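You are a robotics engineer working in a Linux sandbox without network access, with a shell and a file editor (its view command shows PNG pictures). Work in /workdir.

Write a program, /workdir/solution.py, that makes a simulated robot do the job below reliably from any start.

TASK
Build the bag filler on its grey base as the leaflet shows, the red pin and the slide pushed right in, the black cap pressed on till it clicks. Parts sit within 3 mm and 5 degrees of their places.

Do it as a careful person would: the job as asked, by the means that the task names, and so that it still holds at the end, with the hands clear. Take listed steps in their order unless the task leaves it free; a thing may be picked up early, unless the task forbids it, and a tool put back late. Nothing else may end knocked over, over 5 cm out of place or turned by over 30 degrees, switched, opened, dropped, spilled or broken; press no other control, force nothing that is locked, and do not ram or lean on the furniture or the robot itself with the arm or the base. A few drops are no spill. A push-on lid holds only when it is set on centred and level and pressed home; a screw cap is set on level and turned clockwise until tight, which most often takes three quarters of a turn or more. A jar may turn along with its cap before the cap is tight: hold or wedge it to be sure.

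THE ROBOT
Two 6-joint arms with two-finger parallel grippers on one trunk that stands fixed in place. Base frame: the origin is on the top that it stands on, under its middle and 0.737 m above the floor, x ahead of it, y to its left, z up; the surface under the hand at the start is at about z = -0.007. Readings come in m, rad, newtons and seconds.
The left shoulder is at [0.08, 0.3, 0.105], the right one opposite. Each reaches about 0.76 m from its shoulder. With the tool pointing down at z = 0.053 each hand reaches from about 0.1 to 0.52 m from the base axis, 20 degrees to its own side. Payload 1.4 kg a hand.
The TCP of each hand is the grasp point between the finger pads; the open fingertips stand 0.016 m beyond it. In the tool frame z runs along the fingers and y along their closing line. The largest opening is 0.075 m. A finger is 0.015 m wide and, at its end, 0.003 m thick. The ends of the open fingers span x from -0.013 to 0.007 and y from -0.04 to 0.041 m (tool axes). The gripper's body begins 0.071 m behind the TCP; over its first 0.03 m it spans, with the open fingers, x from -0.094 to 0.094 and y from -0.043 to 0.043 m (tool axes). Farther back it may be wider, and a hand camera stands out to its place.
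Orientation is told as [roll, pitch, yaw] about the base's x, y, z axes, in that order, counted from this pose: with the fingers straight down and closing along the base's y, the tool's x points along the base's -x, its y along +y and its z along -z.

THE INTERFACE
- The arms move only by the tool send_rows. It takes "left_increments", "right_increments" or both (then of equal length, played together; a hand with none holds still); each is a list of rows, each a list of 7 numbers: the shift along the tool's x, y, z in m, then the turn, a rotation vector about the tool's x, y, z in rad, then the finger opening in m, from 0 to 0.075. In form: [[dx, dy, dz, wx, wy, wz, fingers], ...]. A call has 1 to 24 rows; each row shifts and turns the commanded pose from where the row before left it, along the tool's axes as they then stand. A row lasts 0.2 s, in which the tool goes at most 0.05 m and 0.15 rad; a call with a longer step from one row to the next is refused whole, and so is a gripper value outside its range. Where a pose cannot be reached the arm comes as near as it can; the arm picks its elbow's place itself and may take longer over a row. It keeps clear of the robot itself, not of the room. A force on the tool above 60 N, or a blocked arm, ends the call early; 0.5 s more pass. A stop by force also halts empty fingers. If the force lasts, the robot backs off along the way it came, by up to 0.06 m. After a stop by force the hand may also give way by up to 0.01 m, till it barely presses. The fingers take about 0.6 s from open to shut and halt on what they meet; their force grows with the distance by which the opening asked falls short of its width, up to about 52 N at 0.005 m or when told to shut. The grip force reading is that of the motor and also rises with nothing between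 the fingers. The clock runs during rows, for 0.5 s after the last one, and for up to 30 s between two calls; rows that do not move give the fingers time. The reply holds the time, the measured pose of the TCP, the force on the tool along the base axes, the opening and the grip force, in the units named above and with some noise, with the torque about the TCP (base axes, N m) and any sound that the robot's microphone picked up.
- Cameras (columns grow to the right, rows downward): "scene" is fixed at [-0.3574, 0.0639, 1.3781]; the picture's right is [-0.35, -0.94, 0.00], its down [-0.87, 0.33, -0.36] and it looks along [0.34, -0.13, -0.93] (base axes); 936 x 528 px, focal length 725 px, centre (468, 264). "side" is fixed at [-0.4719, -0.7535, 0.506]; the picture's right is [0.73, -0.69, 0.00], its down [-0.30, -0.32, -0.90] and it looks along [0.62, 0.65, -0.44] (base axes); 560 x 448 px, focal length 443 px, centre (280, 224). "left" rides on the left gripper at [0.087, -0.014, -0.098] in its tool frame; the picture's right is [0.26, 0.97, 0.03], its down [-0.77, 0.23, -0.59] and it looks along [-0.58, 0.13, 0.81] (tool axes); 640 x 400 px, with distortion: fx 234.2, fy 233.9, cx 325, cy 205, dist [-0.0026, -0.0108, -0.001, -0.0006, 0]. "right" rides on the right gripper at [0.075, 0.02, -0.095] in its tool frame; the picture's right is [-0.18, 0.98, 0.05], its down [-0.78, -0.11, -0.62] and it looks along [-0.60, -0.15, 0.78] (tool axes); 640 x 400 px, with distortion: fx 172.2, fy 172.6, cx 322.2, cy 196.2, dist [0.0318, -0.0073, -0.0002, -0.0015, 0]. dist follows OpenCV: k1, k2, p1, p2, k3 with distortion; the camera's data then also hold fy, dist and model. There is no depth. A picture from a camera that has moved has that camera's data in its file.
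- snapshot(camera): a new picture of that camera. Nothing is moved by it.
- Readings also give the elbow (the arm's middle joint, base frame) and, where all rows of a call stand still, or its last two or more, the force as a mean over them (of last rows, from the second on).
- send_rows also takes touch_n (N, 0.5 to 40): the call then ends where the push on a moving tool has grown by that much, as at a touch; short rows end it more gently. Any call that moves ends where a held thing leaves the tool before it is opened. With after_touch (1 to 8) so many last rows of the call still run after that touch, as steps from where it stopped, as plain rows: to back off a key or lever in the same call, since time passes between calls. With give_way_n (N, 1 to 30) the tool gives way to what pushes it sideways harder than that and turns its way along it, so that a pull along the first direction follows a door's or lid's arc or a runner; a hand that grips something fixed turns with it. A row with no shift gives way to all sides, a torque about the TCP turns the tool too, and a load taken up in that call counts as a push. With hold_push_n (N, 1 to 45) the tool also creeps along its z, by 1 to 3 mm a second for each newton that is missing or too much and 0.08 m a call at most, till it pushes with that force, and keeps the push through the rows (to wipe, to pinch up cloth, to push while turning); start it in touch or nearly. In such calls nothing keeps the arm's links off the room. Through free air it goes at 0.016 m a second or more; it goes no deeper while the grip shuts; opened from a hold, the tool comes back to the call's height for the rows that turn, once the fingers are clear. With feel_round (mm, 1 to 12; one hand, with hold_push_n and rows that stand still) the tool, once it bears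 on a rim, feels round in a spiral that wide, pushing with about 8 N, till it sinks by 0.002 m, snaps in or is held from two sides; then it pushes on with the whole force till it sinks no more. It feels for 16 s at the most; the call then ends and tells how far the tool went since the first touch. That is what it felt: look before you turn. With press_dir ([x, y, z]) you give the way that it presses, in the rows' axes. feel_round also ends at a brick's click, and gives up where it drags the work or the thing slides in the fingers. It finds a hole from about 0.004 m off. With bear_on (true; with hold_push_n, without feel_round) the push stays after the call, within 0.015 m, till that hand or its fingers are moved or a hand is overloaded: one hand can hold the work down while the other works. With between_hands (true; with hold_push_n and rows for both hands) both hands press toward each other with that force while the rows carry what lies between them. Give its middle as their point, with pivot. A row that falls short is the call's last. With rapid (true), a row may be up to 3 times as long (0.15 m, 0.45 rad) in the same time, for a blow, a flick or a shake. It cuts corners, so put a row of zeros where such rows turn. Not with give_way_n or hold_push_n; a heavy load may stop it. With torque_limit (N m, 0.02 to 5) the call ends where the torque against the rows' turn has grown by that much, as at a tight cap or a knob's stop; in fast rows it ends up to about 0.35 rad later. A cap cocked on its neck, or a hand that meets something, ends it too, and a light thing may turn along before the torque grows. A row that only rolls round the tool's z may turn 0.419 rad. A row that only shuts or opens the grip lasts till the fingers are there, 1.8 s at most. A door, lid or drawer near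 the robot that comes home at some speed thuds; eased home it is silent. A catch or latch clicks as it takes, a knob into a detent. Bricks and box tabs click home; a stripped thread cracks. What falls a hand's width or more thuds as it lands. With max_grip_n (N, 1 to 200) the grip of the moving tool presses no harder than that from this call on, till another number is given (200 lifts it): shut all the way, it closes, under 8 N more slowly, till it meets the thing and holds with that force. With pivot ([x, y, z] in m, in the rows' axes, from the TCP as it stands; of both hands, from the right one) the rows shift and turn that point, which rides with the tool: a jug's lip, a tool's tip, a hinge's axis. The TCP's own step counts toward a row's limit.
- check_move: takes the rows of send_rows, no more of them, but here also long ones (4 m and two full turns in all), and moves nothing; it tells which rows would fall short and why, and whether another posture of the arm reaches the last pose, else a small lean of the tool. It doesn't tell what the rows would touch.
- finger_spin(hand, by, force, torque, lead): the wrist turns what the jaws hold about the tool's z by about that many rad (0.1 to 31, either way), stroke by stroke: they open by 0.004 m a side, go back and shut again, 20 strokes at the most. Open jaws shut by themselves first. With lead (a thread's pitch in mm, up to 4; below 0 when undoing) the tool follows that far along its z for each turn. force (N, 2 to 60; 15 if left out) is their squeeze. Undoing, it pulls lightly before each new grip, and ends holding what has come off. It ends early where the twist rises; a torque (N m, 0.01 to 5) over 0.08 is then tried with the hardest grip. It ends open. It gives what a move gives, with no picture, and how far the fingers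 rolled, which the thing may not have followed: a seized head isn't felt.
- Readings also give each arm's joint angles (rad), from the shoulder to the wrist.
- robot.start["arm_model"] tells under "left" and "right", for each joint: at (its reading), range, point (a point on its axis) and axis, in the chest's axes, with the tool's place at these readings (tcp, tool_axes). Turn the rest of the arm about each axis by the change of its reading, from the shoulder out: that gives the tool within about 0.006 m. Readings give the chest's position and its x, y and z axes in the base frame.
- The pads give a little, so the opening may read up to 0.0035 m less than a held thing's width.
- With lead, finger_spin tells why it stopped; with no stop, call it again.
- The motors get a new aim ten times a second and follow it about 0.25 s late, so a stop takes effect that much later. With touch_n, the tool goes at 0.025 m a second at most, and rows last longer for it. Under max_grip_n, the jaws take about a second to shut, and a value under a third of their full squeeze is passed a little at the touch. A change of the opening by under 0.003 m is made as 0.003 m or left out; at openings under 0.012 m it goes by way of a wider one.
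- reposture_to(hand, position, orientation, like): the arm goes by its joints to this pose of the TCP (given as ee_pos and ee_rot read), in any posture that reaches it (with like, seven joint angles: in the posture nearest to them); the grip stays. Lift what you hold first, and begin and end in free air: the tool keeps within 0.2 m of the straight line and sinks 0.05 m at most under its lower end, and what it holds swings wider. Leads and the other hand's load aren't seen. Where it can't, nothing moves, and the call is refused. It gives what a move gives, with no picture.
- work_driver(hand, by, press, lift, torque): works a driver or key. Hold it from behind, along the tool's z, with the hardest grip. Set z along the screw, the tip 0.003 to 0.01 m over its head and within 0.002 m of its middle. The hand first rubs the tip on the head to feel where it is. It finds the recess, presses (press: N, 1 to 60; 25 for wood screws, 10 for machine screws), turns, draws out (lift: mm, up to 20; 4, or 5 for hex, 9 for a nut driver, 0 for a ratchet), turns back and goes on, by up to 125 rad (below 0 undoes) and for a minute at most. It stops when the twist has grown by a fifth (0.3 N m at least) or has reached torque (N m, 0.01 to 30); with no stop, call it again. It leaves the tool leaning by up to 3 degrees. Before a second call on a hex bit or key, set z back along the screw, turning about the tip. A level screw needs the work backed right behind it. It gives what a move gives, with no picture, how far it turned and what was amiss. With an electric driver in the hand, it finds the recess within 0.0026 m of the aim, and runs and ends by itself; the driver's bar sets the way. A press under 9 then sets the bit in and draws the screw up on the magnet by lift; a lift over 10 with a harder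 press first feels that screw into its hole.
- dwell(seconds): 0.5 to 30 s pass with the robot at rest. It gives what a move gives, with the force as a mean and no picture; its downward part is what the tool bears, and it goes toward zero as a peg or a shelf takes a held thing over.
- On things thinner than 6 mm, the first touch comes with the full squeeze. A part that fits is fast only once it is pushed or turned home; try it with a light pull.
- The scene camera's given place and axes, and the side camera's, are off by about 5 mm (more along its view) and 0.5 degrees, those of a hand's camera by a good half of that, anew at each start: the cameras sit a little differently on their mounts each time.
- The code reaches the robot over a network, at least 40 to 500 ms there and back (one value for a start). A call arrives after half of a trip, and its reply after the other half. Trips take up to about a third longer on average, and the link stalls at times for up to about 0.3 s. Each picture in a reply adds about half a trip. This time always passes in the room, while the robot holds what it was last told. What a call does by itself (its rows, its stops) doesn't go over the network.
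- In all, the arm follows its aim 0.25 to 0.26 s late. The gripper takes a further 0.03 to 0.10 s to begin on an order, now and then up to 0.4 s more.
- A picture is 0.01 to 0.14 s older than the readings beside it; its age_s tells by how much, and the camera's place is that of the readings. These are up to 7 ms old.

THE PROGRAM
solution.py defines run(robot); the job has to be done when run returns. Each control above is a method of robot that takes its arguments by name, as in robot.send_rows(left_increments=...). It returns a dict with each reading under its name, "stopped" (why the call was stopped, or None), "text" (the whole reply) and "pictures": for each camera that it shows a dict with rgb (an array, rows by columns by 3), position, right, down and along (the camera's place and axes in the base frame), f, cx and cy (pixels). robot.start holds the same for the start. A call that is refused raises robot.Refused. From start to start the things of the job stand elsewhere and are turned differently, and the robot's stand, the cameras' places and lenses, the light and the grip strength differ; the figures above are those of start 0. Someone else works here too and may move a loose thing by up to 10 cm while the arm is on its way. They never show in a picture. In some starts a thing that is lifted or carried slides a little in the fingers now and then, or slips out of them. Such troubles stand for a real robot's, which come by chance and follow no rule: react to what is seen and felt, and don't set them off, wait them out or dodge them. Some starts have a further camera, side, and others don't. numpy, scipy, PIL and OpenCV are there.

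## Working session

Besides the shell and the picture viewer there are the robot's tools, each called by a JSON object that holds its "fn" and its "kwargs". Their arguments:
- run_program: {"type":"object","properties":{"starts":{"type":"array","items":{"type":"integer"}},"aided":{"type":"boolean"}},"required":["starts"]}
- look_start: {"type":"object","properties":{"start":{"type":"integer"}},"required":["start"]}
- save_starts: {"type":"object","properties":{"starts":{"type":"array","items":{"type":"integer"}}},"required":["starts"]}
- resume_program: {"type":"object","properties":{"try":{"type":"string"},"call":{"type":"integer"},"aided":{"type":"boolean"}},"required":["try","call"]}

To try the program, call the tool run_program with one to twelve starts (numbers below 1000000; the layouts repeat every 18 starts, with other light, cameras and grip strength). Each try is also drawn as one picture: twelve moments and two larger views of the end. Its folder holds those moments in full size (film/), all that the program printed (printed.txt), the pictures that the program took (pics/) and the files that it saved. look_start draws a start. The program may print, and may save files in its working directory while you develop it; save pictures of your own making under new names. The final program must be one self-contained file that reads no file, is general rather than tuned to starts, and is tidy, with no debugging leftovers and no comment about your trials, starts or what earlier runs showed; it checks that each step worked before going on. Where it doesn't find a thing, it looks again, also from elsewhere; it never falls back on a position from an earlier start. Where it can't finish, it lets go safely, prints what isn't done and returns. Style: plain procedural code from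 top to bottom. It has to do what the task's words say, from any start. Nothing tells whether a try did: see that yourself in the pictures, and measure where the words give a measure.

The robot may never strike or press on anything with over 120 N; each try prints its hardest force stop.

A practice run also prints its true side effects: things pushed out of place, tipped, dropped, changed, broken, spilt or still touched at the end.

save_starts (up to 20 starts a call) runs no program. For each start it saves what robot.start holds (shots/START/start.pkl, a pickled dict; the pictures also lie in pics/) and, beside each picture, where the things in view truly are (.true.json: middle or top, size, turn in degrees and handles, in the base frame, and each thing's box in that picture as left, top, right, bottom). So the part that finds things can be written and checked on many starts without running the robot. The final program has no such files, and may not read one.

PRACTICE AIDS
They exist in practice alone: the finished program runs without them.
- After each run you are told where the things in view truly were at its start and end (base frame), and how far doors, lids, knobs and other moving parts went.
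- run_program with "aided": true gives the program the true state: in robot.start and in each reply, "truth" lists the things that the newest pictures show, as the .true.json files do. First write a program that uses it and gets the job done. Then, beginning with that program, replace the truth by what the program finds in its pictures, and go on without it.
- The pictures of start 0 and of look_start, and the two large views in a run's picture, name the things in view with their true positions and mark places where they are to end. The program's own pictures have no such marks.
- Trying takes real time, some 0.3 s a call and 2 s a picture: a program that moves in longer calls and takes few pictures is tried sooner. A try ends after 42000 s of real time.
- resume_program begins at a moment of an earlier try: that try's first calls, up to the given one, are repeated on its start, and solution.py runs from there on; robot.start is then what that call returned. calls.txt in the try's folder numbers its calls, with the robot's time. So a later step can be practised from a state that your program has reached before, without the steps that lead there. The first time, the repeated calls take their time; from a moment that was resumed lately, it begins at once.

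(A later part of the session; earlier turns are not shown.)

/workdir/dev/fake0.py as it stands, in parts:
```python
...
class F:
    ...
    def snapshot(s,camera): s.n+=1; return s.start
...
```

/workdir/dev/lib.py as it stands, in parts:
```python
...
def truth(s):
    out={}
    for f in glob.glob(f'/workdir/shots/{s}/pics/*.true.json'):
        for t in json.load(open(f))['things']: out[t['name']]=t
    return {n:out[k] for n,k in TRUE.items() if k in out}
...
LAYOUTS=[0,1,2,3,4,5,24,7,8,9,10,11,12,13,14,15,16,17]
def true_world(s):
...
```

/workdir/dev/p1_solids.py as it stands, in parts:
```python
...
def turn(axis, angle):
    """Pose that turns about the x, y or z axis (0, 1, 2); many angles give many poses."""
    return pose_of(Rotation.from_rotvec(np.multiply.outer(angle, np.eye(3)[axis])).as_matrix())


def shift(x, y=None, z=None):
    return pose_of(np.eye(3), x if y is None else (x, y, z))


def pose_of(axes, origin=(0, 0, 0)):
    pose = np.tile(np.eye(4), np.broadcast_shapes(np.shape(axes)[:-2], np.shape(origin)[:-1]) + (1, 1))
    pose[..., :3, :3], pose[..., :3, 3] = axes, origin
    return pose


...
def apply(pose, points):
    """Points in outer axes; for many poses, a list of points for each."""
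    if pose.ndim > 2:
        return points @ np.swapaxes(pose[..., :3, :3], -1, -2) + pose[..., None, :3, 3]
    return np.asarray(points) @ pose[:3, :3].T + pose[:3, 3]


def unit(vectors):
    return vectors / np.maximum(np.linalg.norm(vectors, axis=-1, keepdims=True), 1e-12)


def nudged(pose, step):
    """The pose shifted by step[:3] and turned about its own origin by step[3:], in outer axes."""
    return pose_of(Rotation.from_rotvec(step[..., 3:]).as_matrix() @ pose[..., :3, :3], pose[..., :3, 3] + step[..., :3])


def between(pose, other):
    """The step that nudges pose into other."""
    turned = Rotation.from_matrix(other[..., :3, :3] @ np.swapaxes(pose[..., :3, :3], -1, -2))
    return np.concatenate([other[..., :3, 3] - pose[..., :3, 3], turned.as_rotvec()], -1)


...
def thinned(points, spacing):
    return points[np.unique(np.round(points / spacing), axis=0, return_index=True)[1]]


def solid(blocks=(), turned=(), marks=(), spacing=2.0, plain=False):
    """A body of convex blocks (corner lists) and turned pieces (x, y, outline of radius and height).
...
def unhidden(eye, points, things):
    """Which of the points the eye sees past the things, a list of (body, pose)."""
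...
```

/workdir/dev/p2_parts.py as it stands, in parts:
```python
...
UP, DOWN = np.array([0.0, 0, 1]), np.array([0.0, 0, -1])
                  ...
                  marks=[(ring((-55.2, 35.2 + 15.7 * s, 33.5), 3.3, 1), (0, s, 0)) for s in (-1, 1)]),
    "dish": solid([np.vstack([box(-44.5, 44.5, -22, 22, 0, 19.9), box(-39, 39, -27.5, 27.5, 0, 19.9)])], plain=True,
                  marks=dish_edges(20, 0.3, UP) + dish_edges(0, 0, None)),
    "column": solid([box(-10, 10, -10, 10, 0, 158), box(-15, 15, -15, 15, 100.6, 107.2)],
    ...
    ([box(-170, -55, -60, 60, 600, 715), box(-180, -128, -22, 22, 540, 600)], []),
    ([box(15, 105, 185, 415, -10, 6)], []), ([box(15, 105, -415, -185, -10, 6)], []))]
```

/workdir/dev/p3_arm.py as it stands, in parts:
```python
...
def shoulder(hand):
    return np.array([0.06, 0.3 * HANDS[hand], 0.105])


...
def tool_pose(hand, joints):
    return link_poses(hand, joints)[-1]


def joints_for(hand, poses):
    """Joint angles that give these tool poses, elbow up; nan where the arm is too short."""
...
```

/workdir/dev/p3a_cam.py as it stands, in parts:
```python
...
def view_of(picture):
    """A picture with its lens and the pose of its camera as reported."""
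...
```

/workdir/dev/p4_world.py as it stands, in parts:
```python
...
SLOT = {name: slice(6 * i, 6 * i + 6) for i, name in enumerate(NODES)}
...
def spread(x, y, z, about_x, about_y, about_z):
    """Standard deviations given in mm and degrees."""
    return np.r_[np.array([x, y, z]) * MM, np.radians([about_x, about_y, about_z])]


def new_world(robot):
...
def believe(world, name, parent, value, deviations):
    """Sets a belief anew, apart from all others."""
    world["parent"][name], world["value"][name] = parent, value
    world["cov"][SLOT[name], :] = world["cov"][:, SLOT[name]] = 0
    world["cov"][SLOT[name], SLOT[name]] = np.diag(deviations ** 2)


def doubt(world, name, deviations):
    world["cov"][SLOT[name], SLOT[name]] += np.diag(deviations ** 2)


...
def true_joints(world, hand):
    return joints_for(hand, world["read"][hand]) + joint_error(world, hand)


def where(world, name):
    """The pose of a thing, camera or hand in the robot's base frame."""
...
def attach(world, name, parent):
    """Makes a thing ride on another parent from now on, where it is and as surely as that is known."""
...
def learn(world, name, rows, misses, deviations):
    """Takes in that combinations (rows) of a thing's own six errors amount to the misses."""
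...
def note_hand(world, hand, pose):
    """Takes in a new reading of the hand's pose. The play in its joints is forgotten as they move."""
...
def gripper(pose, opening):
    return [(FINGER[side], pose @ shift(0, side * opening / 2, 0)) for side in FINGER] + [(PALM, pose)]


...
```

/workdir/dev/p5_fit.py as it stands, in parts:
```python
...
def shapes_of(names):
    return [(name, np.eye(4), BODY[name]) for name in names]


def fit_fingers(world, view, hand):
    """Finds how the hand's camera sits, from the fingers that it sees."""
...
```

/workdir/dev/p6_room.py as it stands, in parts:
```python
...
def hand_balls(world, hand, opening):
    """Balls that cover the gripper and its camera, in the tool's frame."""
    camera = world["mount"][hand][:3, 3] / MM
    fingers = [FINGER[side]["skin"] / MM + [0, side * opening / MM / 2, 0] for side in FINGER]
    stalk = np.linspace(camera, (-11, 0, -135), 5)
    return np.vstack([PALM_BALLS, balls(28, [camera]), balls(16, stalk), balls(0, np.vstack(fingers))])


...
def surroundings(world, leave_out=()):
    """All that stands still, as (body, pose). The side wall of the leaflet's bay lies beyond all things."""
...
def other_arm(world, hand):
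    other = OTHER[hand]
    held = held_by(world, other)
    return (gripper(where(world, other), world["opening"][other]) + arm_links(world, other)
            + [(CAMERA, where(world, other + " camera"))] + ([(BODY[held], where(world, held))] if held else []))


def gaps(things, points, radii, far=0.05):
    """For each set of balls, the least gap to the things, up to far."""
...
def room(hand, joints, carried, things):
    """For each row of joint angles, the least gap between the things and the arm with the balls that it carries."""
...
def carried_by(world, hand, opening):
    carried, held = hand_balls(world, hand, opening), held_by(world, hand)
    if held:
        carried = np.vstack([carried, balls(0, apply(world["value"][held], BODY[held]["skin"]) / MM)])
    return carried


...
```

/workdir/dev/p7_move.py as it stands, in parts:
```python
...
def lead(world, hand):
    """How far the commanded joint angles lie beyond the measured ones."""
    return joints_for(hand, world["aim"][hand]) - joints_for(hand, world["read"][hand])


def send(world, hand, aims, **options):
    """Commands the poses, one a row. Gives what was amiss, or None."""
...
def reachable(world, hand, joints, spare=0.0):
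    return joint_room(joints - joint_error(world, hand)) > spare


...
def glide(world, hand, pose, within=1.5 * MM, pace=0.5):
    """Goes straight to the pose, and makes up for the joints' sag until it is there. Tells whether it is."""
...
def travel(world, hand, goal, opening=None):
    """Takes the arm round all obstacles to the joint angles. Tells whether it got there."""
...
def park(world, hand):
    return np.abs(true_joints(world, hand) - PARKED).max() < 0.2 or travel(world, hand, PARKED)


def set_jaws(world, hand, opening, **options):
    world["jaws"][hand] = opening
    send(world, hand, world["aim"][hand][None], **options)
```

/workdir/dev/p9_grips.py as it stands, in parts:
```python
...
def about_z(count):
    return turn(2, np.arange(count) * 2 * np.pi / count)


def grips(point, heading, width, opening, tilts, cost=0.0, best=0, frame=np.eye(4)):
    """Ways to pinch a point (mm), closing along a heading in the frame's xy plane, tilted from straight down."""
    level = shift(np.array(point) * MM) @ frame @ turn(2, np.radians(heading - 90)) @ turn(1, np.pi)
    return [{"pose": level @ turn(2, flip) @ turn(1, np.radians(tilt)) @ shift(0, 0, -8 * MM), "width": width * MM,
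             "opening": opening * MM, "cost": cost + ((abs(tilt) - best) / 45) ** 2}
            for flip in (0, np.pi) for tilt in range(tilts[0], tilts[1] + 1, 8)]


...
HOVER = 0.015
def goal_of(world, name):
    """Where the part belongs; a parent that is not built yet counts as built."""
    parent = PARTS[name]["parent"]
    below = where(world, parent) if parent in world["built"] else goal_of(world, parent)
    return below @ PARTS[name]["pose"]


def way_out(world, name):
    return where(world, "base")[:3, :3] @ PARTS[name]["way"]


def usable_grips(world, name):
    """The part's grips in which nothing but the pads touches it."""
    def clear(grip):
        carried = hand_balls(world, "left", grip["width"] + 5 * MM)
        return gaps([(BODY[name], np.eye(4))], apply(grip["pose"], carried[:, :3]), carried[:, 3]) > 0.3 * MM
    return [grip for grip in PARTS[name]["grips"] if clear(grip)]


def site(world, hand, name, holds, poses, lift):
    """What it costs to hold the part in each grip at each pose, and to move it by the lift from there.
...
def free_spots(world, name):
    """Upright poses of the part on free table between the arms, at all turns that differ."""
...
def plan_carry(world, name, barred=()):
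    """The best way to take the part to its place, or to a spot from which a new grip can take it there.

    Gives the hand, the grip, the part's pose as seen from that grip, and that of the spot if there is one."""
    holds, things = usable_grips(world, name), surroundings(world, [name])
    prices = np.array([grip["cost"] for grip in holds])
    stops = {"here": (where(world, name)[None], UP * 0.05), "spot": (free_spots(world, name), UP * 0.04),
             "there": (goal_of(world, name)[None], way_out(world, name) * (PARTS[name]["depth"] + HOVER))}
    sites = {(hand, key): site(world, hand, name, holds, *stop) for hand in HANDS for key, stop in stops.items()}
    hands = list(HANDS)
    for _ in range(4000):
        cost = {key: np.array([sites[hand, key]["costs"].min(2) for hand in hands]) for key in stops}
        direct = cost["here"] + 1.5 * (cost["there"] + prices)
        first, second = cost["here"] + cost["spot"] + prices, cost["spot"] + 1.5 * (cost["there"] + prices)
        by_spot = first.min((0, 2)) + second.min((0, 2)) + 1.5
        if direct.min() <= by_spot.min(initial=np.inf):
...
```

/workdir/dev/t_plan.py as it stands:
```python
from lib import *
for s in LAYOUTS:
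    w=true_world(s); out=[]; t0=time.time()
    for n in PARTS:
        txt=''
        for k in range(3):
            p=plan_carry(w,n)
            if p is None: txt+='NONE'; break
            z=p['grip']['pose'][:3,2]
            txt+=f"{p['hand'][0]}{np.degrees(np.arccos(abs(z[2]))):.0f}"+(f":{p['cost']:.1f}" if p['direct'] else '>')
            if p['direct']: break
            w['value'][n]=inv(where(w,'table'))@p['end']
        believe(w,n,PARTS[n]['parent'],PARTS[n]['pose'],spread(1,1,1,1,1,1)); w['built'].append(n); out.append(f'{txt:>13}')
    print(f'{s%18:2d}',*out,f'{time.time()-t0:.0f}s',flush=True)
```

```bash
cd /workdir/dev
cp t.py t_plan.py; cat > t.py <<'E'
from lib import *
def why(s,n,key):
    w=true_world(s)
    for m in PARTS:
        if m==n: break
        believe(w,m,PARTS[m]['parent'],PARTS[m]['pose'],spread(1,1,1,1,1,1)); w['built'].append(m)
    holds=usable_grips(w,n); things=surroundings(w,[n]); names={id(b):k for k,b in BODY.items()}; names[id(BAY)]='bay'; names[id(TABLE)]='table'
    stop={"here": (where(w, n)[None], UP * 0.05),"there": (goal_of(w, n)[None], way_out(w, n) * (PARTS[n]["depth"] + HOVER))}[key]
    for h in HANDS:
        at=site(w,h,n,holds,*stop); I=np.argwhere(np.isfinite(at['costs'])); res=[]
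        for i in I:
            i=tuple(i); tool=at['tools'][i]; st=np.array([tool, tool @ shift(0, 0, -0.015), tool @ BACK, shift(at['lift']) @ tool]); c=hand_balls(w,h,holds[i[1]]['opening']); J=joints_for(h,st)
            r=[(room(h,J,c,[t]).min(),names.get(id(t[0]),'stand')) for t in things]+[(room(h,J,c,[]).min()-1e-6,'self'),(gaps([(BODY[n],at['poses'][0])],apply(st[:3],c[:,:3]),c[:,3]).min(),'own')]
            res.append((*min(r),i[1],i[2]))
        res.sort(reverse=True); print(s,n,key,h,len(holds),len(I),[(round(a*1e3,1),b,int(g),int(k)) for a,b,g,k in res[:7]])
why(0,'dish','here')
for s in (0,1,4,15): why(s,'pin','there'); why(s,'pin','here')
for s in (1,2,4): why(s,'head','there'); why(s,'head','here')
E
timeout 550 python3 t.py
```

```text
0 dish here left 26 30 [(np.float64(0.1), 'stand', 19, 1), (np.float64(0.1), 'stand', 6, 0), (np.float64(-0.2), 'stand', 20, 1), (np.float64(-0.2), 'stand', 7, 0), (np.float64(-0.3), 'stand', 17, 0), (np.float64(-0.3), 'stand', 4, 1), (np.float64(-0.4), 'stand', 1, 1)]
0 dish here right 26 34 [(np.float64(0.5), 'stand', 3, 0), (np.float64(0.5), 'stand', 16, 1), (np.float64(0.5), 'stand', 15, 1), (np.float64(0.5), 'stand', 2, 0), (np.float64(0.4), 'stand', 4, 0), (np.float64(0.4), 'stand', 17, 1), (np.float64(0.2), 'stand', 5, 0)]
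0 pin there left 38 101 [(np.float64(0.4), 'base', 10, 2), (np.float64(-0.9), 'dish', 9, 3), (np.float64(-0.9), 'dish', 10, 3), (np.float64(-1.2), 'dish', 8, 3), (np.float64(-2.4), 'dish', 11, 3), (np.float64(-4.3), 'column', 7, 3), (np.float64(-5.3), 'column', 9, 2)]
0 pin there right 38 104 [(np.float64(0.4), 'base', 10, 21), (np.float64(0.4), 'base', 10, 1), (np.float64(0.1), 'self', 9, 21), (np.float64(-0.5), 'base', 11, 22), (np.float64(-0.5), 'base', 11, 21), (np.float64(-0.5), 'base', 11, 1), (np.float64(-1.1), 'base', 8, 21)]
0 pin here left 38 157 [(np.float64(-0.1), 'board', 27, 2), (np.float64(-2.3), 'board', 27, 3), (np.float64(-2.3), 'self', 28, 1), (np.float64(-2.7), 'board', 26, 3), (np.float64(-3.2), 'head', 29, 1), (np.float64(-3.7), 'board', 25, 4), (np.float64(-5.1), 'self', 26, 2)]
0 pin here right 38 120 [(np.float64(0.6), 'board', 9, 2), (np.float64(-0.1), 'board', 10, 2), (np.float64(-0.1), 'board', 27, 2), (np.float64(-0.6), 'board', 11, 2), (np.float64(-0.7), 'board', 26, 2), (np.float64(-0.9), 'board', 12, 2), (np.float64(-1.1), 'board', 25, 2)]
1 pin there left 38 117 [(np.float64(-2.4), 'column', 23, 2), (np.float64(-2.4), 'dish', 11, 3), (np.float64(-2.5), 'base', 24, 3), (np.float64(-2.6), 'self', 22, 0), (np.float64(-3.2), 'stand', 22, 1), (np.float64(-3.4), 'stand', 23, 3), (np.float64(-3.7), 'dish', 12, 3)]
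1 pin there right 38 131 [(np.float64(0.4), 'base', 10, 1), (np.float64(0.4), 'base', 10, 2), (np.float64(-0.1), 'base', 13, 1), (np.float64(-0.5), 'base', 11, 2), (np.float64(-0.5), 'base', 11, 1), (np.float64(-0.5), 'base', 12, 1), (np.float64(-0.7), 'dish', 14, 1)]
1 pin here left 38 133 [(np.float64(5.5), 'board', 24, 0), (np.float64(5.5), 'board', 22, 0), (np.float64(5.5), 'board', 14, 0), (np.float64(5.5), 'board', 13, 0), (np.float64(5.5), 'board', 8, 0), (np.float64(5.5), 'board', 29, 0), (np.float64(5.5), 'board', 28, 0)]
1 pin here right 38 0 []
4 pin there left 38 82 [(np.float64(-3.8), 'column', 25, 3), (np.float64(-6.3), 'spout', 24, 21), (np.float64(-7.4), 'column', 28, 3), (np.float64(-7.5), 'dish', 26, 4), (np.float64(-7.6), 'dish', 27, 4), (np.float64(-7.6), 'column', 26, 3), (np.float64(-7.6), 'column', 26, 21)]
4 pin there right 38 51 [(np.float64(-7.4), 'dish', 9, 4), (np.float64(-7.7), 'dish', 25, 4), (np.float64(-8.6), 'dish', 10, 4), (np.float64(-10.7), 'dish', 11, 4), (np.float64(-15.2), 'spout', 23, 4), (np.float64(-15.7), 'dish', 12, 4), (np.float64(-17.2), 'spout', 24, 4)]
4 pin here left 38 147 [(np.float64(5.5), 'board', 29, 0), (np.float64(5.5), 'board', 25, 0), (np.float64(5.5), 'board', 23, 0), (np.float64(5.5), 'board', 13, 0), (np.float64(5.5), 'board', 12, 0), (np.float64(5.5), 'board', 9, 0), (np.float64(5.5), 'board', 28, 0)]
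4 pin here right 38 0 []
15 pin there left 38 86 [(np.float64(-0.9), 'head', 22, 1), (np.float64(-1.0), 'head', 22, 0), (np.float64(-1.2), 'base', 21, 22), (np.float64(-1.3), 'head', 22, 23), (np.float64(-1.7), 'head', 22, 22), (np.float64(-1.8), 'base', 20, 20), (np.float64(-2.0), 'base', 21, 21)]
15 pin there right 38 90 [(np.float64(0.4), 'base', 10, 2), (np.float64(0.4), 'base', 10, 1), (np.float64(-0.5), 'base', 11, 2), (np.float64(-0.9), 'dish', 9, 3), (np.float64(-0.9), 'dish', 10, 3), (np.float64(-1.2), 'dish', 8, 3), (np.float64(-2.4), 'dish', 11, 3)]
15 pin here left 38 88 [(np.float64(-7.0), 'head', 28, 3), (np.float64(-13.5), 'head', 32, 1), (np.float64(-15.2), 'self', 27, 3), (np.float64(-15.8), 'head', 29, 3), (np.float64(-16.3), 'self', 29, 2), (np.float64(-19.5), 'self', 31, 1), (np.float64(-20.6), 'head', 31, 2)]
15 pin here right 38 124 [(np.float64(0.6), 'board', 9, 2), (np.float64(-0.1), 'board', 10, 2), (np.float64(-0.6), 'board', 11, 2), (np.float64(-0.9), 'board', 12, 2), (np.float64(-1.1), 'board', 25, 2), (np.float64(-1.1), 'board', 13, 2), (np.float64(-1.3), 'board', 22, 2)]
1 head there left 23 0 []
1 head there right 23 0 []
1 head here left 23 6 [(np.float64(14.6), 'own', 15, 0), (np.float64(14.6), 'own', 16, 0), (np.float64(14.6), 'own', 14, 0), (np.float64(14.5), 'board', 13, 0), (np.float64(14.0), 'board', 12, 0), (np.float64(12.8), 'own', 11, 0)]
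1 head here right 23 0 []
2 head there left 23 0 []
2 head there right 23 0 []
2 head here left 23 5 [(np.float64(10.0), 'board', 15, 0), (np.float64(9.2), 'board', 14, 0), (np.float64(8.5), 'board', 13, 0), (np.float64(8.2), 'board', 12, 0), (np.float64(8.2), 'board', 11, 0)]
2 head here right 23 0 []
4 head there left 25 0 []
4 head there right 25 0 []
4 head here left 25 8 [(np.float64(14.6), 'own', 6, 0), (np.float64(14.5), 'board', 5, 0), (np.float64(14.4), 'own', 7, 0), (np.float64(14.0), 'board', 4, 0), (np.float64(13.8), 'board', 3, 0), (np.float64(13.7), 'board', 2, 0), (np.float64(13.6), 'dish', 1, 0)]
4 head here right 25 0 []
```

```bash
cd /workdir/dev; python3 - <<'E'
s=open('p9_grips.py').read()
a=s.index('def grips('); b=s.index('BACK = ')
s=s[:a]+'''def grips(point, heading, width, most, cost=0.0, best=0, frame=np.eye(4)):
    """Ways to pinch a point (mm), closing along a heading in the frame's xy plane, tilted by up to most degrees."""
    level = shift(np.array(point) * MM) @ frame @ turn(2, np.radians(heading - 90)) @ turn(1, np.pi)
    return [{"pose": level @ turn(2, flip) @ turn(1, np.radians(tilt)) @ shift(0, 0, -depth * MM), "width": width * MM,
             "opening": min(75, width + spare) * MM, "cost": cost + extra + ((abs(tilt) - best) / 45) ** 2}
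            for flip in (0, np.pi) for tilt in range(-most, most + 1, 8)
            for depth, spare, extra in ((8, 22, 0), (8, 13, 0.2), (11, 10, 0.7))]


def place(parent, origin, depth, symmetry, holds, axes=np.eye(4), way=UP, short=0):
    """A part's pose on its parent. It comes in against the way, over the depth, and is let go so much short (mm)."""
    return {"parent": parent, "pose": shift(np.array(origin) * MM) @ axes, "depth": depth * MM, "way": np.array(way),
            "short": short * MM, "turns": about_z(symmetry), "grips": sum(holds, [])}


PARTS = {
    "dish": place("base", (20, -42, 10.3), 3.2, 2, [grips((x, 0, 15), 90, 56, 48, abs(x) / 40) for x in (0, -22, 22)]
                  + [grips((44.5, 0, 15), 0, 1, 48, 1.2), grips((0, 27.5, 15), 90, 1, 48, 1.2)]),
    "column": place("base", (-55.2, 35.2, 10.3), 49.7, 2,
                    [grips((0, 0, 132), heading, 20, 80, best=25) for heading in (0, 90)]
                    + [grips((0, 0, 80), heading, 20, 96, 0.3, best=60) for heading in (0, 90)]),
    "pin": place("base", (-55.2, 4.5, 33.5), 39, 36, [grips((0, 0, 6), 0, 18, 72, best=30, frame=turn(0, np.pi / 2))],
                 turn(0, -np.pi / 2), (0, -1, 0), short=20),
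    "head": place("column", (0, 0, 85), 61, 1,
                  [grips((0, 0, 62), 0, 30.8, 48), grips((0, 0, 48), 90, 30.8, 56, 0.5)]
                  + [grips((46.5, y, 45), 0, 7.7, 48, 1.5) for y in (-27, 27)] + [grips((104.2, -20, 45), 0, 7.7, 48, 2)]),
    "cap": place("column", (0, 0, 158), 10, 24, [grips((0, 0, 12), 90, 28, 48)]),
    "spout": place("head", (75.3, -77.2, -27), 34, 24, [grips((0, 0, 46), 90, 54, 56)]),
    "slide": place("head", (75.3, 0.6, 31.8), 20.7, 1, [grips((0, -51, 33), 90, 11, 48), grips((0, -51, 33), 0, 26.6, 48, 0.5)]),
    "cover": place("head", (75.3, 0, 52.5), 11.5, 2, [grips((0, 0, 17.5), heading, 47.2, 48) for heading in range(0, 180, 20)]),
    "hopper": place("cover", (0, 0, 5.1), 17, 24, [grips((47, 0, 76), 0, 2, 56)]),
    "lid": place("hopper", (0, 0, 78), 6, 24, [grips((0, 0, 22), 90, 19, 48)]),
}
'''+s[b:]
s=s.replace('''    stops = {"here": (where(world, name)[None], UP * 0.05), "spot": (free_spots(world, name), UP * 0.04),
             "there": (goal_of(world, name)[None], way_out(world, name) * (PARTS[name]["depth"] + HOVER))}''','''    way, short = way_out(world, name), PARTS[name]["short"]
    stops = {"here": (where(world, name)[None], UP * 0.05), "spot": (free_spots(world, name), UP * 0.04),
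             "there": (shift(way * short) @ goal_of(world, name)[None], way * (PARTS[name]["depth"] - short + HOVER))}''')
open('p9_grips.py','w').write(s)
s=open('p2_parts.py').read()
s=s.replace('''solid([np.vstack([box(-44.5, 44.5, -22, 22, 0, 19.9), box(-39, 39, -27.5, 27.5, 0, 19.9)])], plain=True,
                  marks''','''solid([box(s * 43.6, s * 44.6, -22, 22, 0, 19.9) for s in (-1, 1)] + [box(-42, 42, -25, 25, 0, 1)]
                  + [box(-39, 39, s * 26.6, s * 27.6, 0, 19.9) for s in (-1, 1)], plain=True,
                  marks''').replace('box(15, 105, 185, 415, -10, 6)','box(18, 102, 190, 410, -10, 4)').replace('box(15, 105, -415, -185, -10, 6)','box(18, 102, -410, -190, -10, 4)')
open('p2_parts.py','w').write(s)
E
timeout 570 python3 t_plan.py
```

```text
 0        r0:0.4   r32>l40:0.6       r66:1.7       r32:2.7       l32:1.4       r16:0.9       r32:4.1       r24:1.2       r32:1.3       r40:2.3 4s
 1        l0:0.3       l32:0.7       l50:1.6       l24:2.5       l24:2.4       l24:1.0       l24:2.4       l24:1.7   r24>l32:1.2       l40:2.4 5s
 2        r8:0.3       l32:0.2       l50:0.6       l24:2.8       l24:0.8       l16:0.4       r32:2.2       r40:2.2       r40:1.3       r40:2.1 9s
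 3       l16:0.8       l48:1.9       l50:0.6       l32:2.2       l24:0.8       l16:0.6       r24:1.9       l24:1.7       r40:1.3       r40:2.1 7s
 4        l0:2.2       l40:0.4       l66:2.1    l8>l24:2.1       l24:0.7       l16:0.4    l0>l16:2.0    l0>l24:1.4       l32:1.0       l40:2.0 38s
 5        r0:0.4       l48:1.2       r66:2.1       l32:2.3       r24:1.0       l24:1.2       r24:3.6       r24:1.6       r32:1.0       r40:2.1 7s
 6        l0:0.4       l24:0.1       l50:0.8   l32>l24:3.1       l24:0.7       r32:1.3       l48:3.5       l32:3.0       r40:1.4       l40:2.3 12s
 7       l16:1.1       l32:0.3       l74:2.0       l24:2.1       l24:1.0       l16:0.5       l24:2.4       l24:1.5       l40:1.3       l40:2.1 6s
 8        r0:0.2       r32:0.3       l58:1.2       l40:2.8       r24:0.8       r24:1.0       r24:3.6       r24:2.2       r32:1.1       r40:2.0 5s
 9        l8:0.6       l40:1.2          NONE    l0>l24:2.2       l24:1.1       l16:1.5    r0>l24:2.7       l32:2.4       l40:1.5       l40:2.6 10s
10        l0:0.5       l40:0.3       l50:1.1    l0>l24:2.2       l24:0.8        l8:0.7    l0>l24:2.2       l24:1.4       l32:1.2       l40:2.0 7s
11       r16:0.6       l56:2.2       r74:2.3       l32:2.3       r24:1.0       r16:0.7       r24:2.0       l24:1.4       r32:1.0       r40:2.1 7s
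12        l0:0.3       l32:0.2       l50:0.9       l32:2.3       l24:0.8       l16:0.8       l24:1.9    l0>l24:1.5       r40:1.3       l40:2.2 23s
13        l0:0.4       l32:0.2       l50:0.6   l24>l32:2.2       l24:0.9       l16:0.6       r24:2.0       r40:4.7       r40:1.3       r40:2.1 14s
14        l0:0.4       l32:0.3       l50:0.8    l8>l24:1.9       l24:0.8       l16:0.4    r0>l24:2.3    l0>l24:1.4   r16>l32:1.0       l40:2.1 25s
15       l16:0.6       l40:0.8       r90:3.1       l32:2.9       r32:1.2   r40>l16:0.4       r32:2.4       r24:1.6       r32:1.0       r40:2.1 13s
16        l0:0.4   l24>l24:0.2       l50:0.6       l24:2.0    l0>l24:0.7       l16:0.4    r0>r32:2.2   l40>l24:1.5       r40:1.3       l40:2.1 22s
17       l16:0.5   l24>l24:0.2       l50:1.3   l16>l24:2.0       l24:1.1       l16:0.4       l24:2.4   l24>l24:1.6       l40:1.3       l40:2.2 28s
```

```bash
cd /workdir/dev; python3 - <<'E'
s=open('p4_world.py').read()
s=s.replace('''def doubt(world, name, deviations):
    world["cov"][SLOT[name], SLOT[name]] += np.diag(deviations ** 2)
''','''def doubt(world, name, deviations, about=None):
    """Makes a belief less sure, along its parent's axes; turns are about its origin or a point of the parent."""
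    lever = np.eye(6)
    if about is not None:
        lever[:3, 3:] = np.cross(np.eye(3), world["value"][name][:3, 3] - about).T
    world["cov"][SLOT[name], SLOT[name]] += lever @ np.diag(deviations ** 2) @ lever.T
''')
open('p4_world.py','w').write(s)
E
cat > p8_look.py <<'E'
# ---------------------------------------------------------------- looking

def see(world, camera):
    view = {**view_of(world["robot"].snapshot(camera=camera)["pictures"][camera]), "camera": camera + " camera"}
    if camera in HANDS:
        note_hand(world, camera, view["pose"] @ inv(world["mount"][camera]))
    return view


def recognise(world, view, names, least=0.45):
    """Corrects the beliefs by the picture if it shows these things about where they should be. Tells whether."""
    match, fitted = fit(world, view, shapes_of(names))
    if match >= least:
        world.update(fitted)
    return match >= least


def viewpoint(world, hand, points, sides, far):
    """Joint angles from which the camera sees the points well, from about so far off toward one of the sides.

    Gives their cost too, which is inf where there are none."""
    dice, target, count = world["dice"], points.mean(0), 4000
    joints = dice.uniform([0, 0, 0, 0.1, -1.3, -1.7], [0, 0, 0, 1.9, 1.3, 1.7], (count, 6))
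    joints[:, 0] = np.arctan2(*(target - shoulder(hand))[1::-1])
    axes, mount = tool_pose(hand, joints)[:, :3, :3], world["value"][hand + " camera"]
    rays = axes @ mount[:3, :3] @ unit(np.array([0, -0.3, 1]))
    spans = far * np.exp(dice.uniform(-0.15, 0.8, count))
    joints = joints_for(hand, pose_of(axes, target - rays * spans[:, None] - axes @ mount[:3, 3]))
    costs = (8 * (1 - (-rays @ unit(np.array(sides, float)).T).max(1)) + 3 * np.abs(np.log(spans / far))
             + 0.12 * np.abs(joints - true_joints(world, hand)).sum(1))
    best = np.flatnonzero(reachable(world, hand, joints, 0.08))
    best = best[np.argsort(costs[best])][:400]
    things = surroundings(world) + other_arm(world, hand)
    if len(best):
        best = best[room(hand, joints[best], carried_by(world, hand, 0.075), things) > 0.025][:40]
    for i in best:
        tool = tool_pose(hand, joints[i])
        eye = (tool @ mount)[:3, 3]
        costs[i] += 5 * (1 - unhidden(eye, points + 0.02 * unit(eye - points), things + gripper(tool, 0.075)).mean())
    return min([(costs[i], joints[i]) for i in best], key=lambda pair: pair[0], default=(np.inf, None))


def outline_of(world, name):
    return apply(where(world, name), thinned(BODY[name]["skin"], BODY[name]["radius"] / 2))


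def look_at(world, hands, points, sides, far):
    """A picture of the points by whichever of the hands can take it best, or None."""
    options = [(*viewpoint(world, hand, points, sides, far), hand) for hand in hands]
    for cost, joints, hand in sorted(options, key=lambda option: option[0]):
        if np.isfinite(cost) and travel(world, hand, joints, 0.075):
            return see(world, hand)
    return None


E
cat > p11_steps.py <<'E'
# ---------------------------------------------------------------- taking and setting down

def rest_on(world, name, parent, pose, deviations):
    """Makes the thing ride on the parent, and takes in that it lies in this pose there, within the deviations."""
    attach(world, name, parent)
    learn(world, name, np.eye(6), between(world["value"][name], pose), deviations)


def squeeze(world, hand, name, grip):
    """Shuts the fingers on the part, which centres it between them. Tells whether they hold it."""
    set_jaws(world, hand, 0.0)
    if not -4 * MM < world["opening"][hand] - grip["width"] < 3 * MM:
        return False
    pads = np.array([0, 0, 0.008])
    attach(world, name, hand)
    doubt(world, name, spread(0.7, 3, 0.7, 4, 1.5, 4), pads)
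    held = world["value"][name]
    grip_now = held @ grip["pose"]
    rows = np.array([np.r_[0, 1, 0, np.cross(pads - held[:3, 3], (0, 1, 0))], np.eye(6)[3], np.eye(6)[5]])
    learn(world, name, rows, np.array([-apply(grip_now, pads)[1], -grip_now[2, 1], grip_now[0, 1]]), [0.4 * MM, 0.015, 0.015])
    return True


def pick(world, name, plan):
    """Takes the part as planned and lifts it. Tells whether the hand has it."""
    hand, grip = plan["hand"], plan["grip"]
    world["value"][name] = inv(where(world, world["parent"][name])) @ plan["start"]
    if not travel(world, hand, joints_for(hand, plan["start"] @ grip["pose"] @ BACK), grip["opening"]):
        return False
    for back in (0.045, 0.022):
        glide(world, hand, where(world, name) @ grip["pose"] @ shift(0, 0, -back), 4 * MM)
        if not recognise(world, see(world, hand), [name]):
            return False
    if not glide(world, hand, where(world, name) @ grip["pose"], pace=0.3) or not squeeze(world, hand, name, grip):
        return False
    glide(world, hand, shift(0, 0, 0.05) @ where(world, hand), 8 * MM, 0.3)
    doubt(world, name, spread(1, 0.1, 1, 0.5, 3, 0.5), np.array([0, 0, 0.008]))
    return recognise(world, see(world, hand), [name])


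E
echo "p0_head p1_solids p2_parts p3_arm p3a_cam p4_world p5_fit p6_room p7_move p8_look p9_grips p11_steps" > order.txt
cat > harness.py <<'E'
# ======================================================== DEV HARNESS
import pickle as _pk, time as _time, base64 as _b64, zlib as _zl, sys as _sys
np.set_printoptions(precision=1, suppress=True, linewidth=220)
U = np.array([1e3] * 3 + [57.3] * 3)
TRUE={'base':'filler base','dish':'spill dish','column':'filler column','pin':'red locking pin','head':'filler head','cap':'column cap','spout':'bag spout','slide':'portion slide','cover':'slide cover','hopper':'cracker hopper','lid':'hopper lid','board':'filler parts board','leaflet':'filler leaflet'}
DEV = {"calls": 0, "log": [], "fits": [], "pics": 0, "truth": {}, "file": None, "t0": _time.time()}
def log(*a):
    if DEV["file"] is None: DEV["file"] = open("log.txt", "w")
    print(f'[{DEV["calls"]}]', *a, file=DEV["file"], flush=True)
class Logged:
    def __init__(s, robot): s.robot, s.start, s.Refused = robot, robot.start, robot.Refused
    def __getattr__(s, name):
        def call(**kw):
            r = getattr(s.robot, name)(**kw); DEV["calls"] += 1
            if name == "snapshot": DEV["pics"] += 1
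            if r.get("truth"):
                ts = r["truth"]["things"] if isinstance(r["truth"], dict) else r["truth"]
                if name == "snapshot": DEV["truth"] = {n: t for t in ts for n, k in TRUE.items() if k == t["name"]}
            extra = [l for l in r["text"].split("\n") if l.strip() and not l.startswith(("left_", "right_", "clock", "chest"))] if name != "snapshot" else []
            if extra and not DEV.get("quiet"): log("   ", name, {k: v for k, v in kw.items() if "increments" not in k}, " | ".join(extra)[:400])
            DEV["log"].append((DEV["calls"], name, kw, {k: v for k, v in r.items() if k != "pictures"}))
            return r
        return call
def bare(world): return {k: v for k, v in world.items() if k != "robot"}
def checkpoint(world, label):
    _pk.dump(bare(world), open(f'cp_{DEV["calls"]:04d}_{label}.pkl', "wb")); log("== checkpoint", label, f'{_time.time() - DEV["t0"]:.0f}s')
def restored(robot):
    world = _pk.loads(_zl.decompress(_b64.b64decode(RESUME[1]))); world["robot"] = robot; DEV["calls"] = RESUME[0]; return world
def true_pose(n, t):
    R = turn(2, np.radians(t['yaw']))
    if n == 'pin': R = R @ turn(0, -np.pi / 2)
    return shift(t['centre']) @ R @ shift(-BODY[n]['middle'])
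def off_truth(world, n):
    t = DEV["truth"].get(n)
    if t is None or n not in world["value"]: return ""
    p = where(world, n); yaw = np.degrees(np.arctan2(p[1, 0], p[0, 0]))
    return f'{n} err {(apply(p, BODY[n]["middle"]) - t["centre"]) * 1e3} yaw {(yaw - t["yaw"] + 45) % 90 - 45:.1f} tilt {np.degrees(np.arccos(np.clip(p[2, 2], -1, 1))):.1f}/{t["tilt"]}'
_see, _fit = see, fit
def see(world, camera):
    view = _see(world, camera); view["id"] = DEV["calls"]
    if not DEV.get("nopics"):
        _pk.dump({**view, "rgb": view["rgb"].astype("u1"), "tone": None}, open(f'view_{view["id"]:04d}.pkl', "wb"))
    return view
def fit(world, view, shapes):
    match, fitted = _fit(world, view, shapes); names = [s[0] for s in shapes]
    if not DEV.get("mute"):
        small = lambda w: {k: (dict(w[k]) if isinstance(w[k], dict) else w[k].astype("f4") if k == "cov" else w[k]) for k in ("value", "parent", "read", "opening", "mount", "cov")}
        with open("fits.pkl", "ab") as f: _pk.dump((view.get("id"), names, match, small(world), {k: v for k, v in small(fitted).items() if k != "cov"}, DEV["truth"]), f)
        log(" fit", view["camera"][:5], "+".join(names), f"{match:.2f}", "moved", between(where(world, names[0]), where(fitted, names[0])) * U, off_truth(fitted, names[0]))
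    return match, fitted
def finish():
    _pk.dump(DEV["log"], open("log.pkl", "wb")); log("end", f'{_time.time() - DEV["t0"]:.0f}s', DEV["pics"], "pics")
def from_truth(world):
    ts = world["robot"].start["truth"]; ts = ts["things"] if isinstance(ts, dict) else ts
    T = {n: t for t in ts for n, k in TRUE.items() if k == t["name"]}; T = {**KNOWN, **T}
    z = T["base"]["foot_top_z"][0]; d = spread(5, 5, .3, .2, .2, 2)
    for n, t in T.items():
        p = shift(0, 0, -z) @ true_pose(n, t)
        if n in ("board", "leaflet") or abs(p[2, 3]) < 0.002: p[2, 3] = 0
        believe(world, n, "table", nudged(p, world["dice"].normal(0, 1, 6) * spread(3, 3, 0, 0, 0, 1)), d)
E
cat > build.py <<'E'
"""build.py MAIN [start=N] [resume=path] -> /workdir/solution.py ; MAIN 'final' gives the clean file"""
import sys,pickle,zlib,base64,json,glob,re
os_=dict(a.split('=') for a in sys.argv[2:]); D='/workdir/dev/'
src=''.join(open(D+f+'.py').read() for f in open(D+'order.txt').read().split()).rstrip()+'\n'
if sys.argv[1]!='final':
    src+='\n'+open(D+'harness.py').read()
    K={}
    if 'start' in os_:
        sys.path.insert(0,D); import lib
        for k in lib.STARTS:
            if k%18==int(os_['start'])%18: K={**lib.truth(k),**K}
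        K.update(lib.truth(int(os_['start'])))
    src+=f'KNOWN={K!r}\n'
    if 'resume' in os_:
        f=glob.glob(os_['resume'])[0]; n=int(re.search(r'cp_(\d+)',f).group(1)); print('resume call',n,f)
        src+=f"RESUME=({n},{base64.b64encode(zlib.compress(open(f,'rb').read()))!r})\n"
    else: src+='RESUME=None\n'
    src+=open(D+sys.argv[1]+'.py').read()
compile(src,'solution.py','exec'); open('/workdir/solution.py','w').write(src)
E
cat > m1.py <<'E'
def state(w,h,label,ref=None):
    r=w['reply']; log(label,'pos',between(ref,w['read'][h])*U if ref is not None else '', 'aim-read',between(w['read'][h],w['aim'][h])*U,'lead',np.degrees(lead(w,h)),'F',np.array(r.get(h+'_mean force',r[h+'_wrist_force'])))
def run(robot):
    w=new_world(Logged(robot)); from_truth(w)
    for h in HANDS: fit_fingers(w,{**view_of(robot.start['pictures'][h]),'camera':h+' camera'},h)
    for h in HANDS: park(w,h)
    for h in HANDS:
        for side in ((0,HANDS[h],1.5),(-1,0,0.8),(0,0,1)):
            v=look_at(w,[h],outline_of(w,'base'),[side],0.24); recognise(w,v,['base'])
            log(h,np.degrees(w['value'][h+' error']),w['value']['table'][2,3]*1e3)
        park(w,h)
    checkpoint(w,'calibrated')
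    h='left'; spot=where(w,'base')@shift(0.03,0.04,0.0103)
    T=shift(spot[:3,3])@turn(2,-0.7)@turn(1,np.pi-0.45)@shift(0,0,-0.018)
    travel(w,h,joints_for(h,shift(0,0,0.03)@T),0.0); state(w,h,'travel')
    glide(w,h,shift(0,0,0.03)@T,0.0005); ref=w['read'][h]; state(w,h,'glide',ref)
    A=w['aim'][h]
    for amp in (1,1,0.5,2):
        j=joints_for(h,A); wig=np.array([1,-1,.75,-.75,.5,-.5,.3,-.3,.15,-.15,0])[:,None]*amp*np.radians([.6,.6,.6,1.2,1.2,1.2])
        send(w,h,tool_pose(h,j+wig)); state(w,h,f'dither {amp}',ref)
    for d in ((3,0,0),(0,0,0),(-3,0,0),(0,0,0),(0,3,0),(0,0,0),(0,-3,0),(0,0,0),(0,0,6),(0,0,0),(0,0,-6),(0,0,0)):
        send(w,h,np.array([shift(np.array(d)*MM)@A]*1)); state(w,h,f'step {d}',ref)
    for z in (15,22,26,30,34,40,46,52,60,50,40,30,20):
        send(w,h,np.array([shift(0,0,-z*MM)@A]*3)); state(w,h,f'down {z}',ref)
        if z in (22,34,60): recognise(w,see(w,h),['base'])
    down=(A[:3,:3].T@DOWN).tolist()
    send(w,h,np.array([shift(0,0,-z*MM)@A for z in range(22,50,3)]),touch_n=3); state(w,h,'touch',ref)
    send(w,h,np.array([w['aim'][h]]*3)); state(w,h,'still',ref)
    send(w,h,np.array([w['aim'][h]]*20),hold_push_n=25,press_dir=down); state(w,h,'hold push',ref)
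    send(w,h,np.array([w['aim'][h]]*3)); state(w,h,'still',ref)
    send(w,h,np.array([shift(0,0,0.02)@w['aim'][h]]*3)); state(w,h,'up 20',ref)
    print(w['reply']['text'])
    glide(w,h,shift(0,0,0.05)@T); park(w,h)
    p=plan_carry(w,'dish'); log(pick(w,'dish',p),w['opening'])
    checkpoint(w,'dish'); finish()
E
python3 build.py m1 start=3
```

```text
(no output)
```

{"fn": "run_program", "kwargs": {"starts": [3], "aided": true}}

```text
start 3: the program crashed; ended at 55 s after 25 calls; force stops 0; side effects: none; picture: runs/009_start3/film.png
truly, at the start (base frame, m): filler base middle [0.336, 0.051, 0.026], turned -99.0 degrees; spill dish middle [0.475, 0.08, 0.006], turned 85.0 degrees; filler column middle [0.385, 0.192, 0.08], turned -10.0 degrees; red locking pin middle [0.343, 0.396, 0.02], turned -99.0 degrees; filler head middle [0.404, 0.304, 0.036], turned -107.0 degrees; bag spout middle [0.215, -0.066, 0.023], turned -173.0 degrees; portion slide middle [0.31, -0.226, 0.017], turned 154.0 degrees; slide cover middle [0.109, 0.057, 0.007], turned -90.0 degrees; cracker hopper middle [0.543, -0.255, 0.038], turned 113.0 degrees; hopper lid middle [0.452, -0.117, 0.01], turned -101.0 degrees; column cap middle [0.261, 0.393, 0.003], turned -97.0 degrees; filler parts board middle [0.43, 0.312, 0.011], turned -99.0 degrees; insulating bar middle [0.288, -0.4, 0.002], turned 5.0 degrees; black arm grip middle [0.443, -0.461, 0.004], turned -127.0 degrees; jaw cover middle [0.192, -0.468, 0.001], turned -21.0 degrees; brass terminal nut middle [0.243, -0.569, 0.002], turned -61.0 degrees
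truly, at the end (base frame, m): filler base middle [0.336, 0.051, 0.026], turned -99.0 degrees; spill dish middle [0.475, 0.08, 0.006], turned 85.0 degrees; filler column middle [0.385, 0.192, 0.08], turned -10.0 degrees; red locking pin middle [0.343, 0.396, 0.02], turned -99.0 degrees; filler head middle [0.404, 0.304, 0.036], turned -107.0 degrees; bag spout middle [0.215, -0.066, 0.023], turned -173.0 degrees; portion slide middle [0.31, -0.226, 0.017], turned 154.0 degrees; slide cover middle [0.109, 0.057, 0.007], turned -90.0 degrees; cracker hopper middle [0.543, -0.255, 0.038], turned 113.0 degrees; hopper lid middle [0.452, -0.117, 0.01], turned -101.0 degrees; insulating bar middle [0.288, -0.4, 0.002], turned 5.0 degrees; filler leaflet middle [0.646, 0.041, 0.128], turned -98.0 degrees; jaw cover middle [0.192, -0.468, 0.001], turned -21.0 degrees; filler parts board middle [0.43, 0.312, 0.011], turned -99.0 degrees; brass terminal nut middle [0.169, -0.547, 0.002], turned -81.0 degrees; black arm grip middle [0.443, -0.461, 0.004], turned -127.0 degrees
Traceback (most recent call last):
  File "solution.py", line 1187, in run
    send(w,h,tool_pose(h,j+wig)); state(w,h,f'dither {amp}',ref)
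    ~~~~^^^^^^^^^^^^^^^^^^^^^^^^
  File "solution.py", line 798, in send
    reply = world["robot"].send_rows(**{hand + "_increments": rows.tolist()}, **options)
  File "solution.py", line 1119, in call
    r = getattr(s.robot, name)(**kw); DEV["calls"] += 1
Refused: row 2 steps farther than a row can; nothing moved
```

```bash
cd /workdir; ls runs/009_start3 | head -40 | tr '\n' ' '; cat runs/009_start3/log.txt; cat runs/009_start3/calls.txt | tail -5 | cut -c1-200; wc -l solution.py
```

```text
calls.txt cp_0016_calibrated.pkl film film.png fits.pkl log.txt pics printed.txt solution.py view_0004.pkl view_0006.pkl view_0008.pkl view_0011.pkl view_0013.pkl view_0015.pkl [0]  fit left  left+left 0.86 moved [0. 0. 0. 0. 0. 0.] 
[0]  fit right right+right 0.83 moved [0. 0. 0. 0. 0. 0.] 
[1]     send_rows {} left joints allow a turn about the tool's z of: [2.443, -2.443]
[2]     send_rows {} right joints allow a turn about the tool's z of: [2.443, -2.443]
[3]     send_rows {} left joints allow a turn about the tool's z of: [0.524, -3.665]
[4]  fit left  base 0.64 moved [ 4.1 -1.3  1.5  0.   0.1 -1.1] base err [ 4.5 -1.7  0.5] yaw -0.8 tilt 0.1/0
[4] left [-0.  -0.1  0.  -0.7  1.1  0.5] -3.5375793353422624
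[5]     send_rows {} left joints allow a turn about the tool's z of: [3.316, -0.873]
[6]  fit left  base 0.64 moved [-1.  -0.6  0.3 -0.  -0.  -0.5] base err [ 3.5 -2.2  0.8] yaw -1.2 tilt 0.0/0
[6] left [ 0.  -0.  -0.  -0.7  0.7  1.1] -3.189060670128192
[7]     send_rows {} left joints allow a turn about the tool's z of: [0.873, -3.316]
[8]  fit left  base 0.60 moved [ 1.2  0.1 -0.2 -0.   0.   0.6] base err [ 4.7 -2.1  0.6] yaw -0.7 tilt 0.1/0
[8] left [-0.   0.1 -0.  -0.8  1.   0.6] -3.375946436252021
[9]     send_rows {} left joints allow a turn about the tool's z of: [2.443, -2.443]
[10]     send_rows {} right joints allow a turn about the tool's z of: [2.793, -1.396]
[11]  fit right base 0.65 moved [-0.6 -0.1 -0.2  0.   0.  -0.1] base err [ 4.1 -2.2  0.4] yaw -0.8 tilt 0.1/0
[11] right [-0.2 -0.  -0.   0.3 -1.8 -0.8] -3.6165381161149215
[12]     send_rows {} right joints allow a turn about the tool's z of: [1.222, -2.967]
[13]  fit right base 0.64 moved [ 0.4  0.2 -0.3  0.  -0.   0.1] base err [ 4.5 -2.   0.1] yaw -0.7 tilt 0.0/0
[13] right [-0.2 -0.  -0.1  0.3 -1.6 -0.9] -3.9160337699595353
[14]     send_rows {} right joints allow a turn about the tool's z of: [0.524, -3.665]
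[15]  fit right base 0.59 moved [-0.  -0.1 -0.4  0.  -0.  -0.1] base err [ 4.5 -2.1 -0.3] yaw -0.8 tilt 0.0/0
[15] right [-0.2  0.  -0.1  0.3 -1.7 -0.8] -4.280281316769104
[16]     send_rows {} right joints allow a turn about the tool's z of: [2.443, -2.443]
[16] == checkpoint calibrated 25s
[17]     send_rows {} left joints allow a turn about the tool's z of: [2.094, -2.094]
[17] travel pos  aim-read [-2.1 -2.1 -2.8  0.3  0.4 -0.4] lead [-0.4  0.5 -0.2  0.1 -0.  -0. ] F [0.  0.9 1.1]
[18]     send_rows {} left joints allow a turn about the tool's z of: [2.094, -2.094]
[19]     send_rows {} left joints allow a turn about the tool's z of: [2.094, -2.094]
[20]     send_rows {} left joints allow a turn about the tool's z of: [2.094, -2.094]
[21]     send_rows {} left joints allow a turn about the tool's z of: [2.094, -2.094]
[21] glide pos [0. 0. 0. 0. 0. 0.] aim-read [ 0.2 -0.6  2.8 -0.2 -0.2  0.1] lead [-0.1 -0.3 -0.2  0.2  0.1 -0.2] F [ 2.3 -1.7  0.8]
[22]     send_rows {} left joints allow a turn about the tool's z of: [2.094, -2.094]
[22] dither 1 pos [ 0.   0.5 -0.1 -0.1  0.1  0.2] aim-read [ 0.2 -1.1  2.9 -0.  -0.3 -0. ] lead [-0.2 -0.2 -0.3  0.3  0.3 -0.1] F [ 1.1 -0.5  0.6]
[23]     send_rows {} left joints allow a turn about the tool's z of: [2.094, -2.094]
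[23] dither 1 pos [ 0.3 -0.4  2.6 -0.4 -0.3  0.1] aim-read [-0.1 -0.2  0.2  0.2  0.   0.1] lead [-0.1  0.1 -0.3  0.3  0.2 -0.1] F [ 1.3 -0.7  0.5]
[24]     send_rows {} left joints allow a turn about the tool's z of: [2.094, -2.094]
[24] dither 0.5 pos [-0.5 -0.9  3.  -0.5  0.   0.1] aim-read [ 0.7  0.3 -0.2  0.3 -0.3  0. ] lead [-0.1  0.1 -0.1  0.   0.4  0.1] F [-0.7 -0.4 -0.4]
20 44.8 s send_rows
21 45.8 s send_rows
22 48.8 s send_rows
23 51.8 s send_rows
24 54.7 s send_rows
1202 solution.py
```

```bash
cd /workdir/dev; sed -i 's/if l.strip() and not l.startswith/if l.strip() and "joints allow" not in l and not l.startswith/' harness.py
python3 - <<'E'
s=open('m1.py').read()
a=s.index("    w=new_world"); b=s.index("    h='left'; spot")
s=s[:a]+"    w=restored(Logged(robot))\n"+s[b:]
s=s.replace("(1,1,0.5,2)","(1,0.5,0.5)")
open('m1.py','w').write(s)
E
python3 build.py m1 start=3 resume='../runs/009*/cp_*calibrated.pkl'
```

```text
resume call 16 ../runs/009_start3/cp_0016_calibrated.pkl
```

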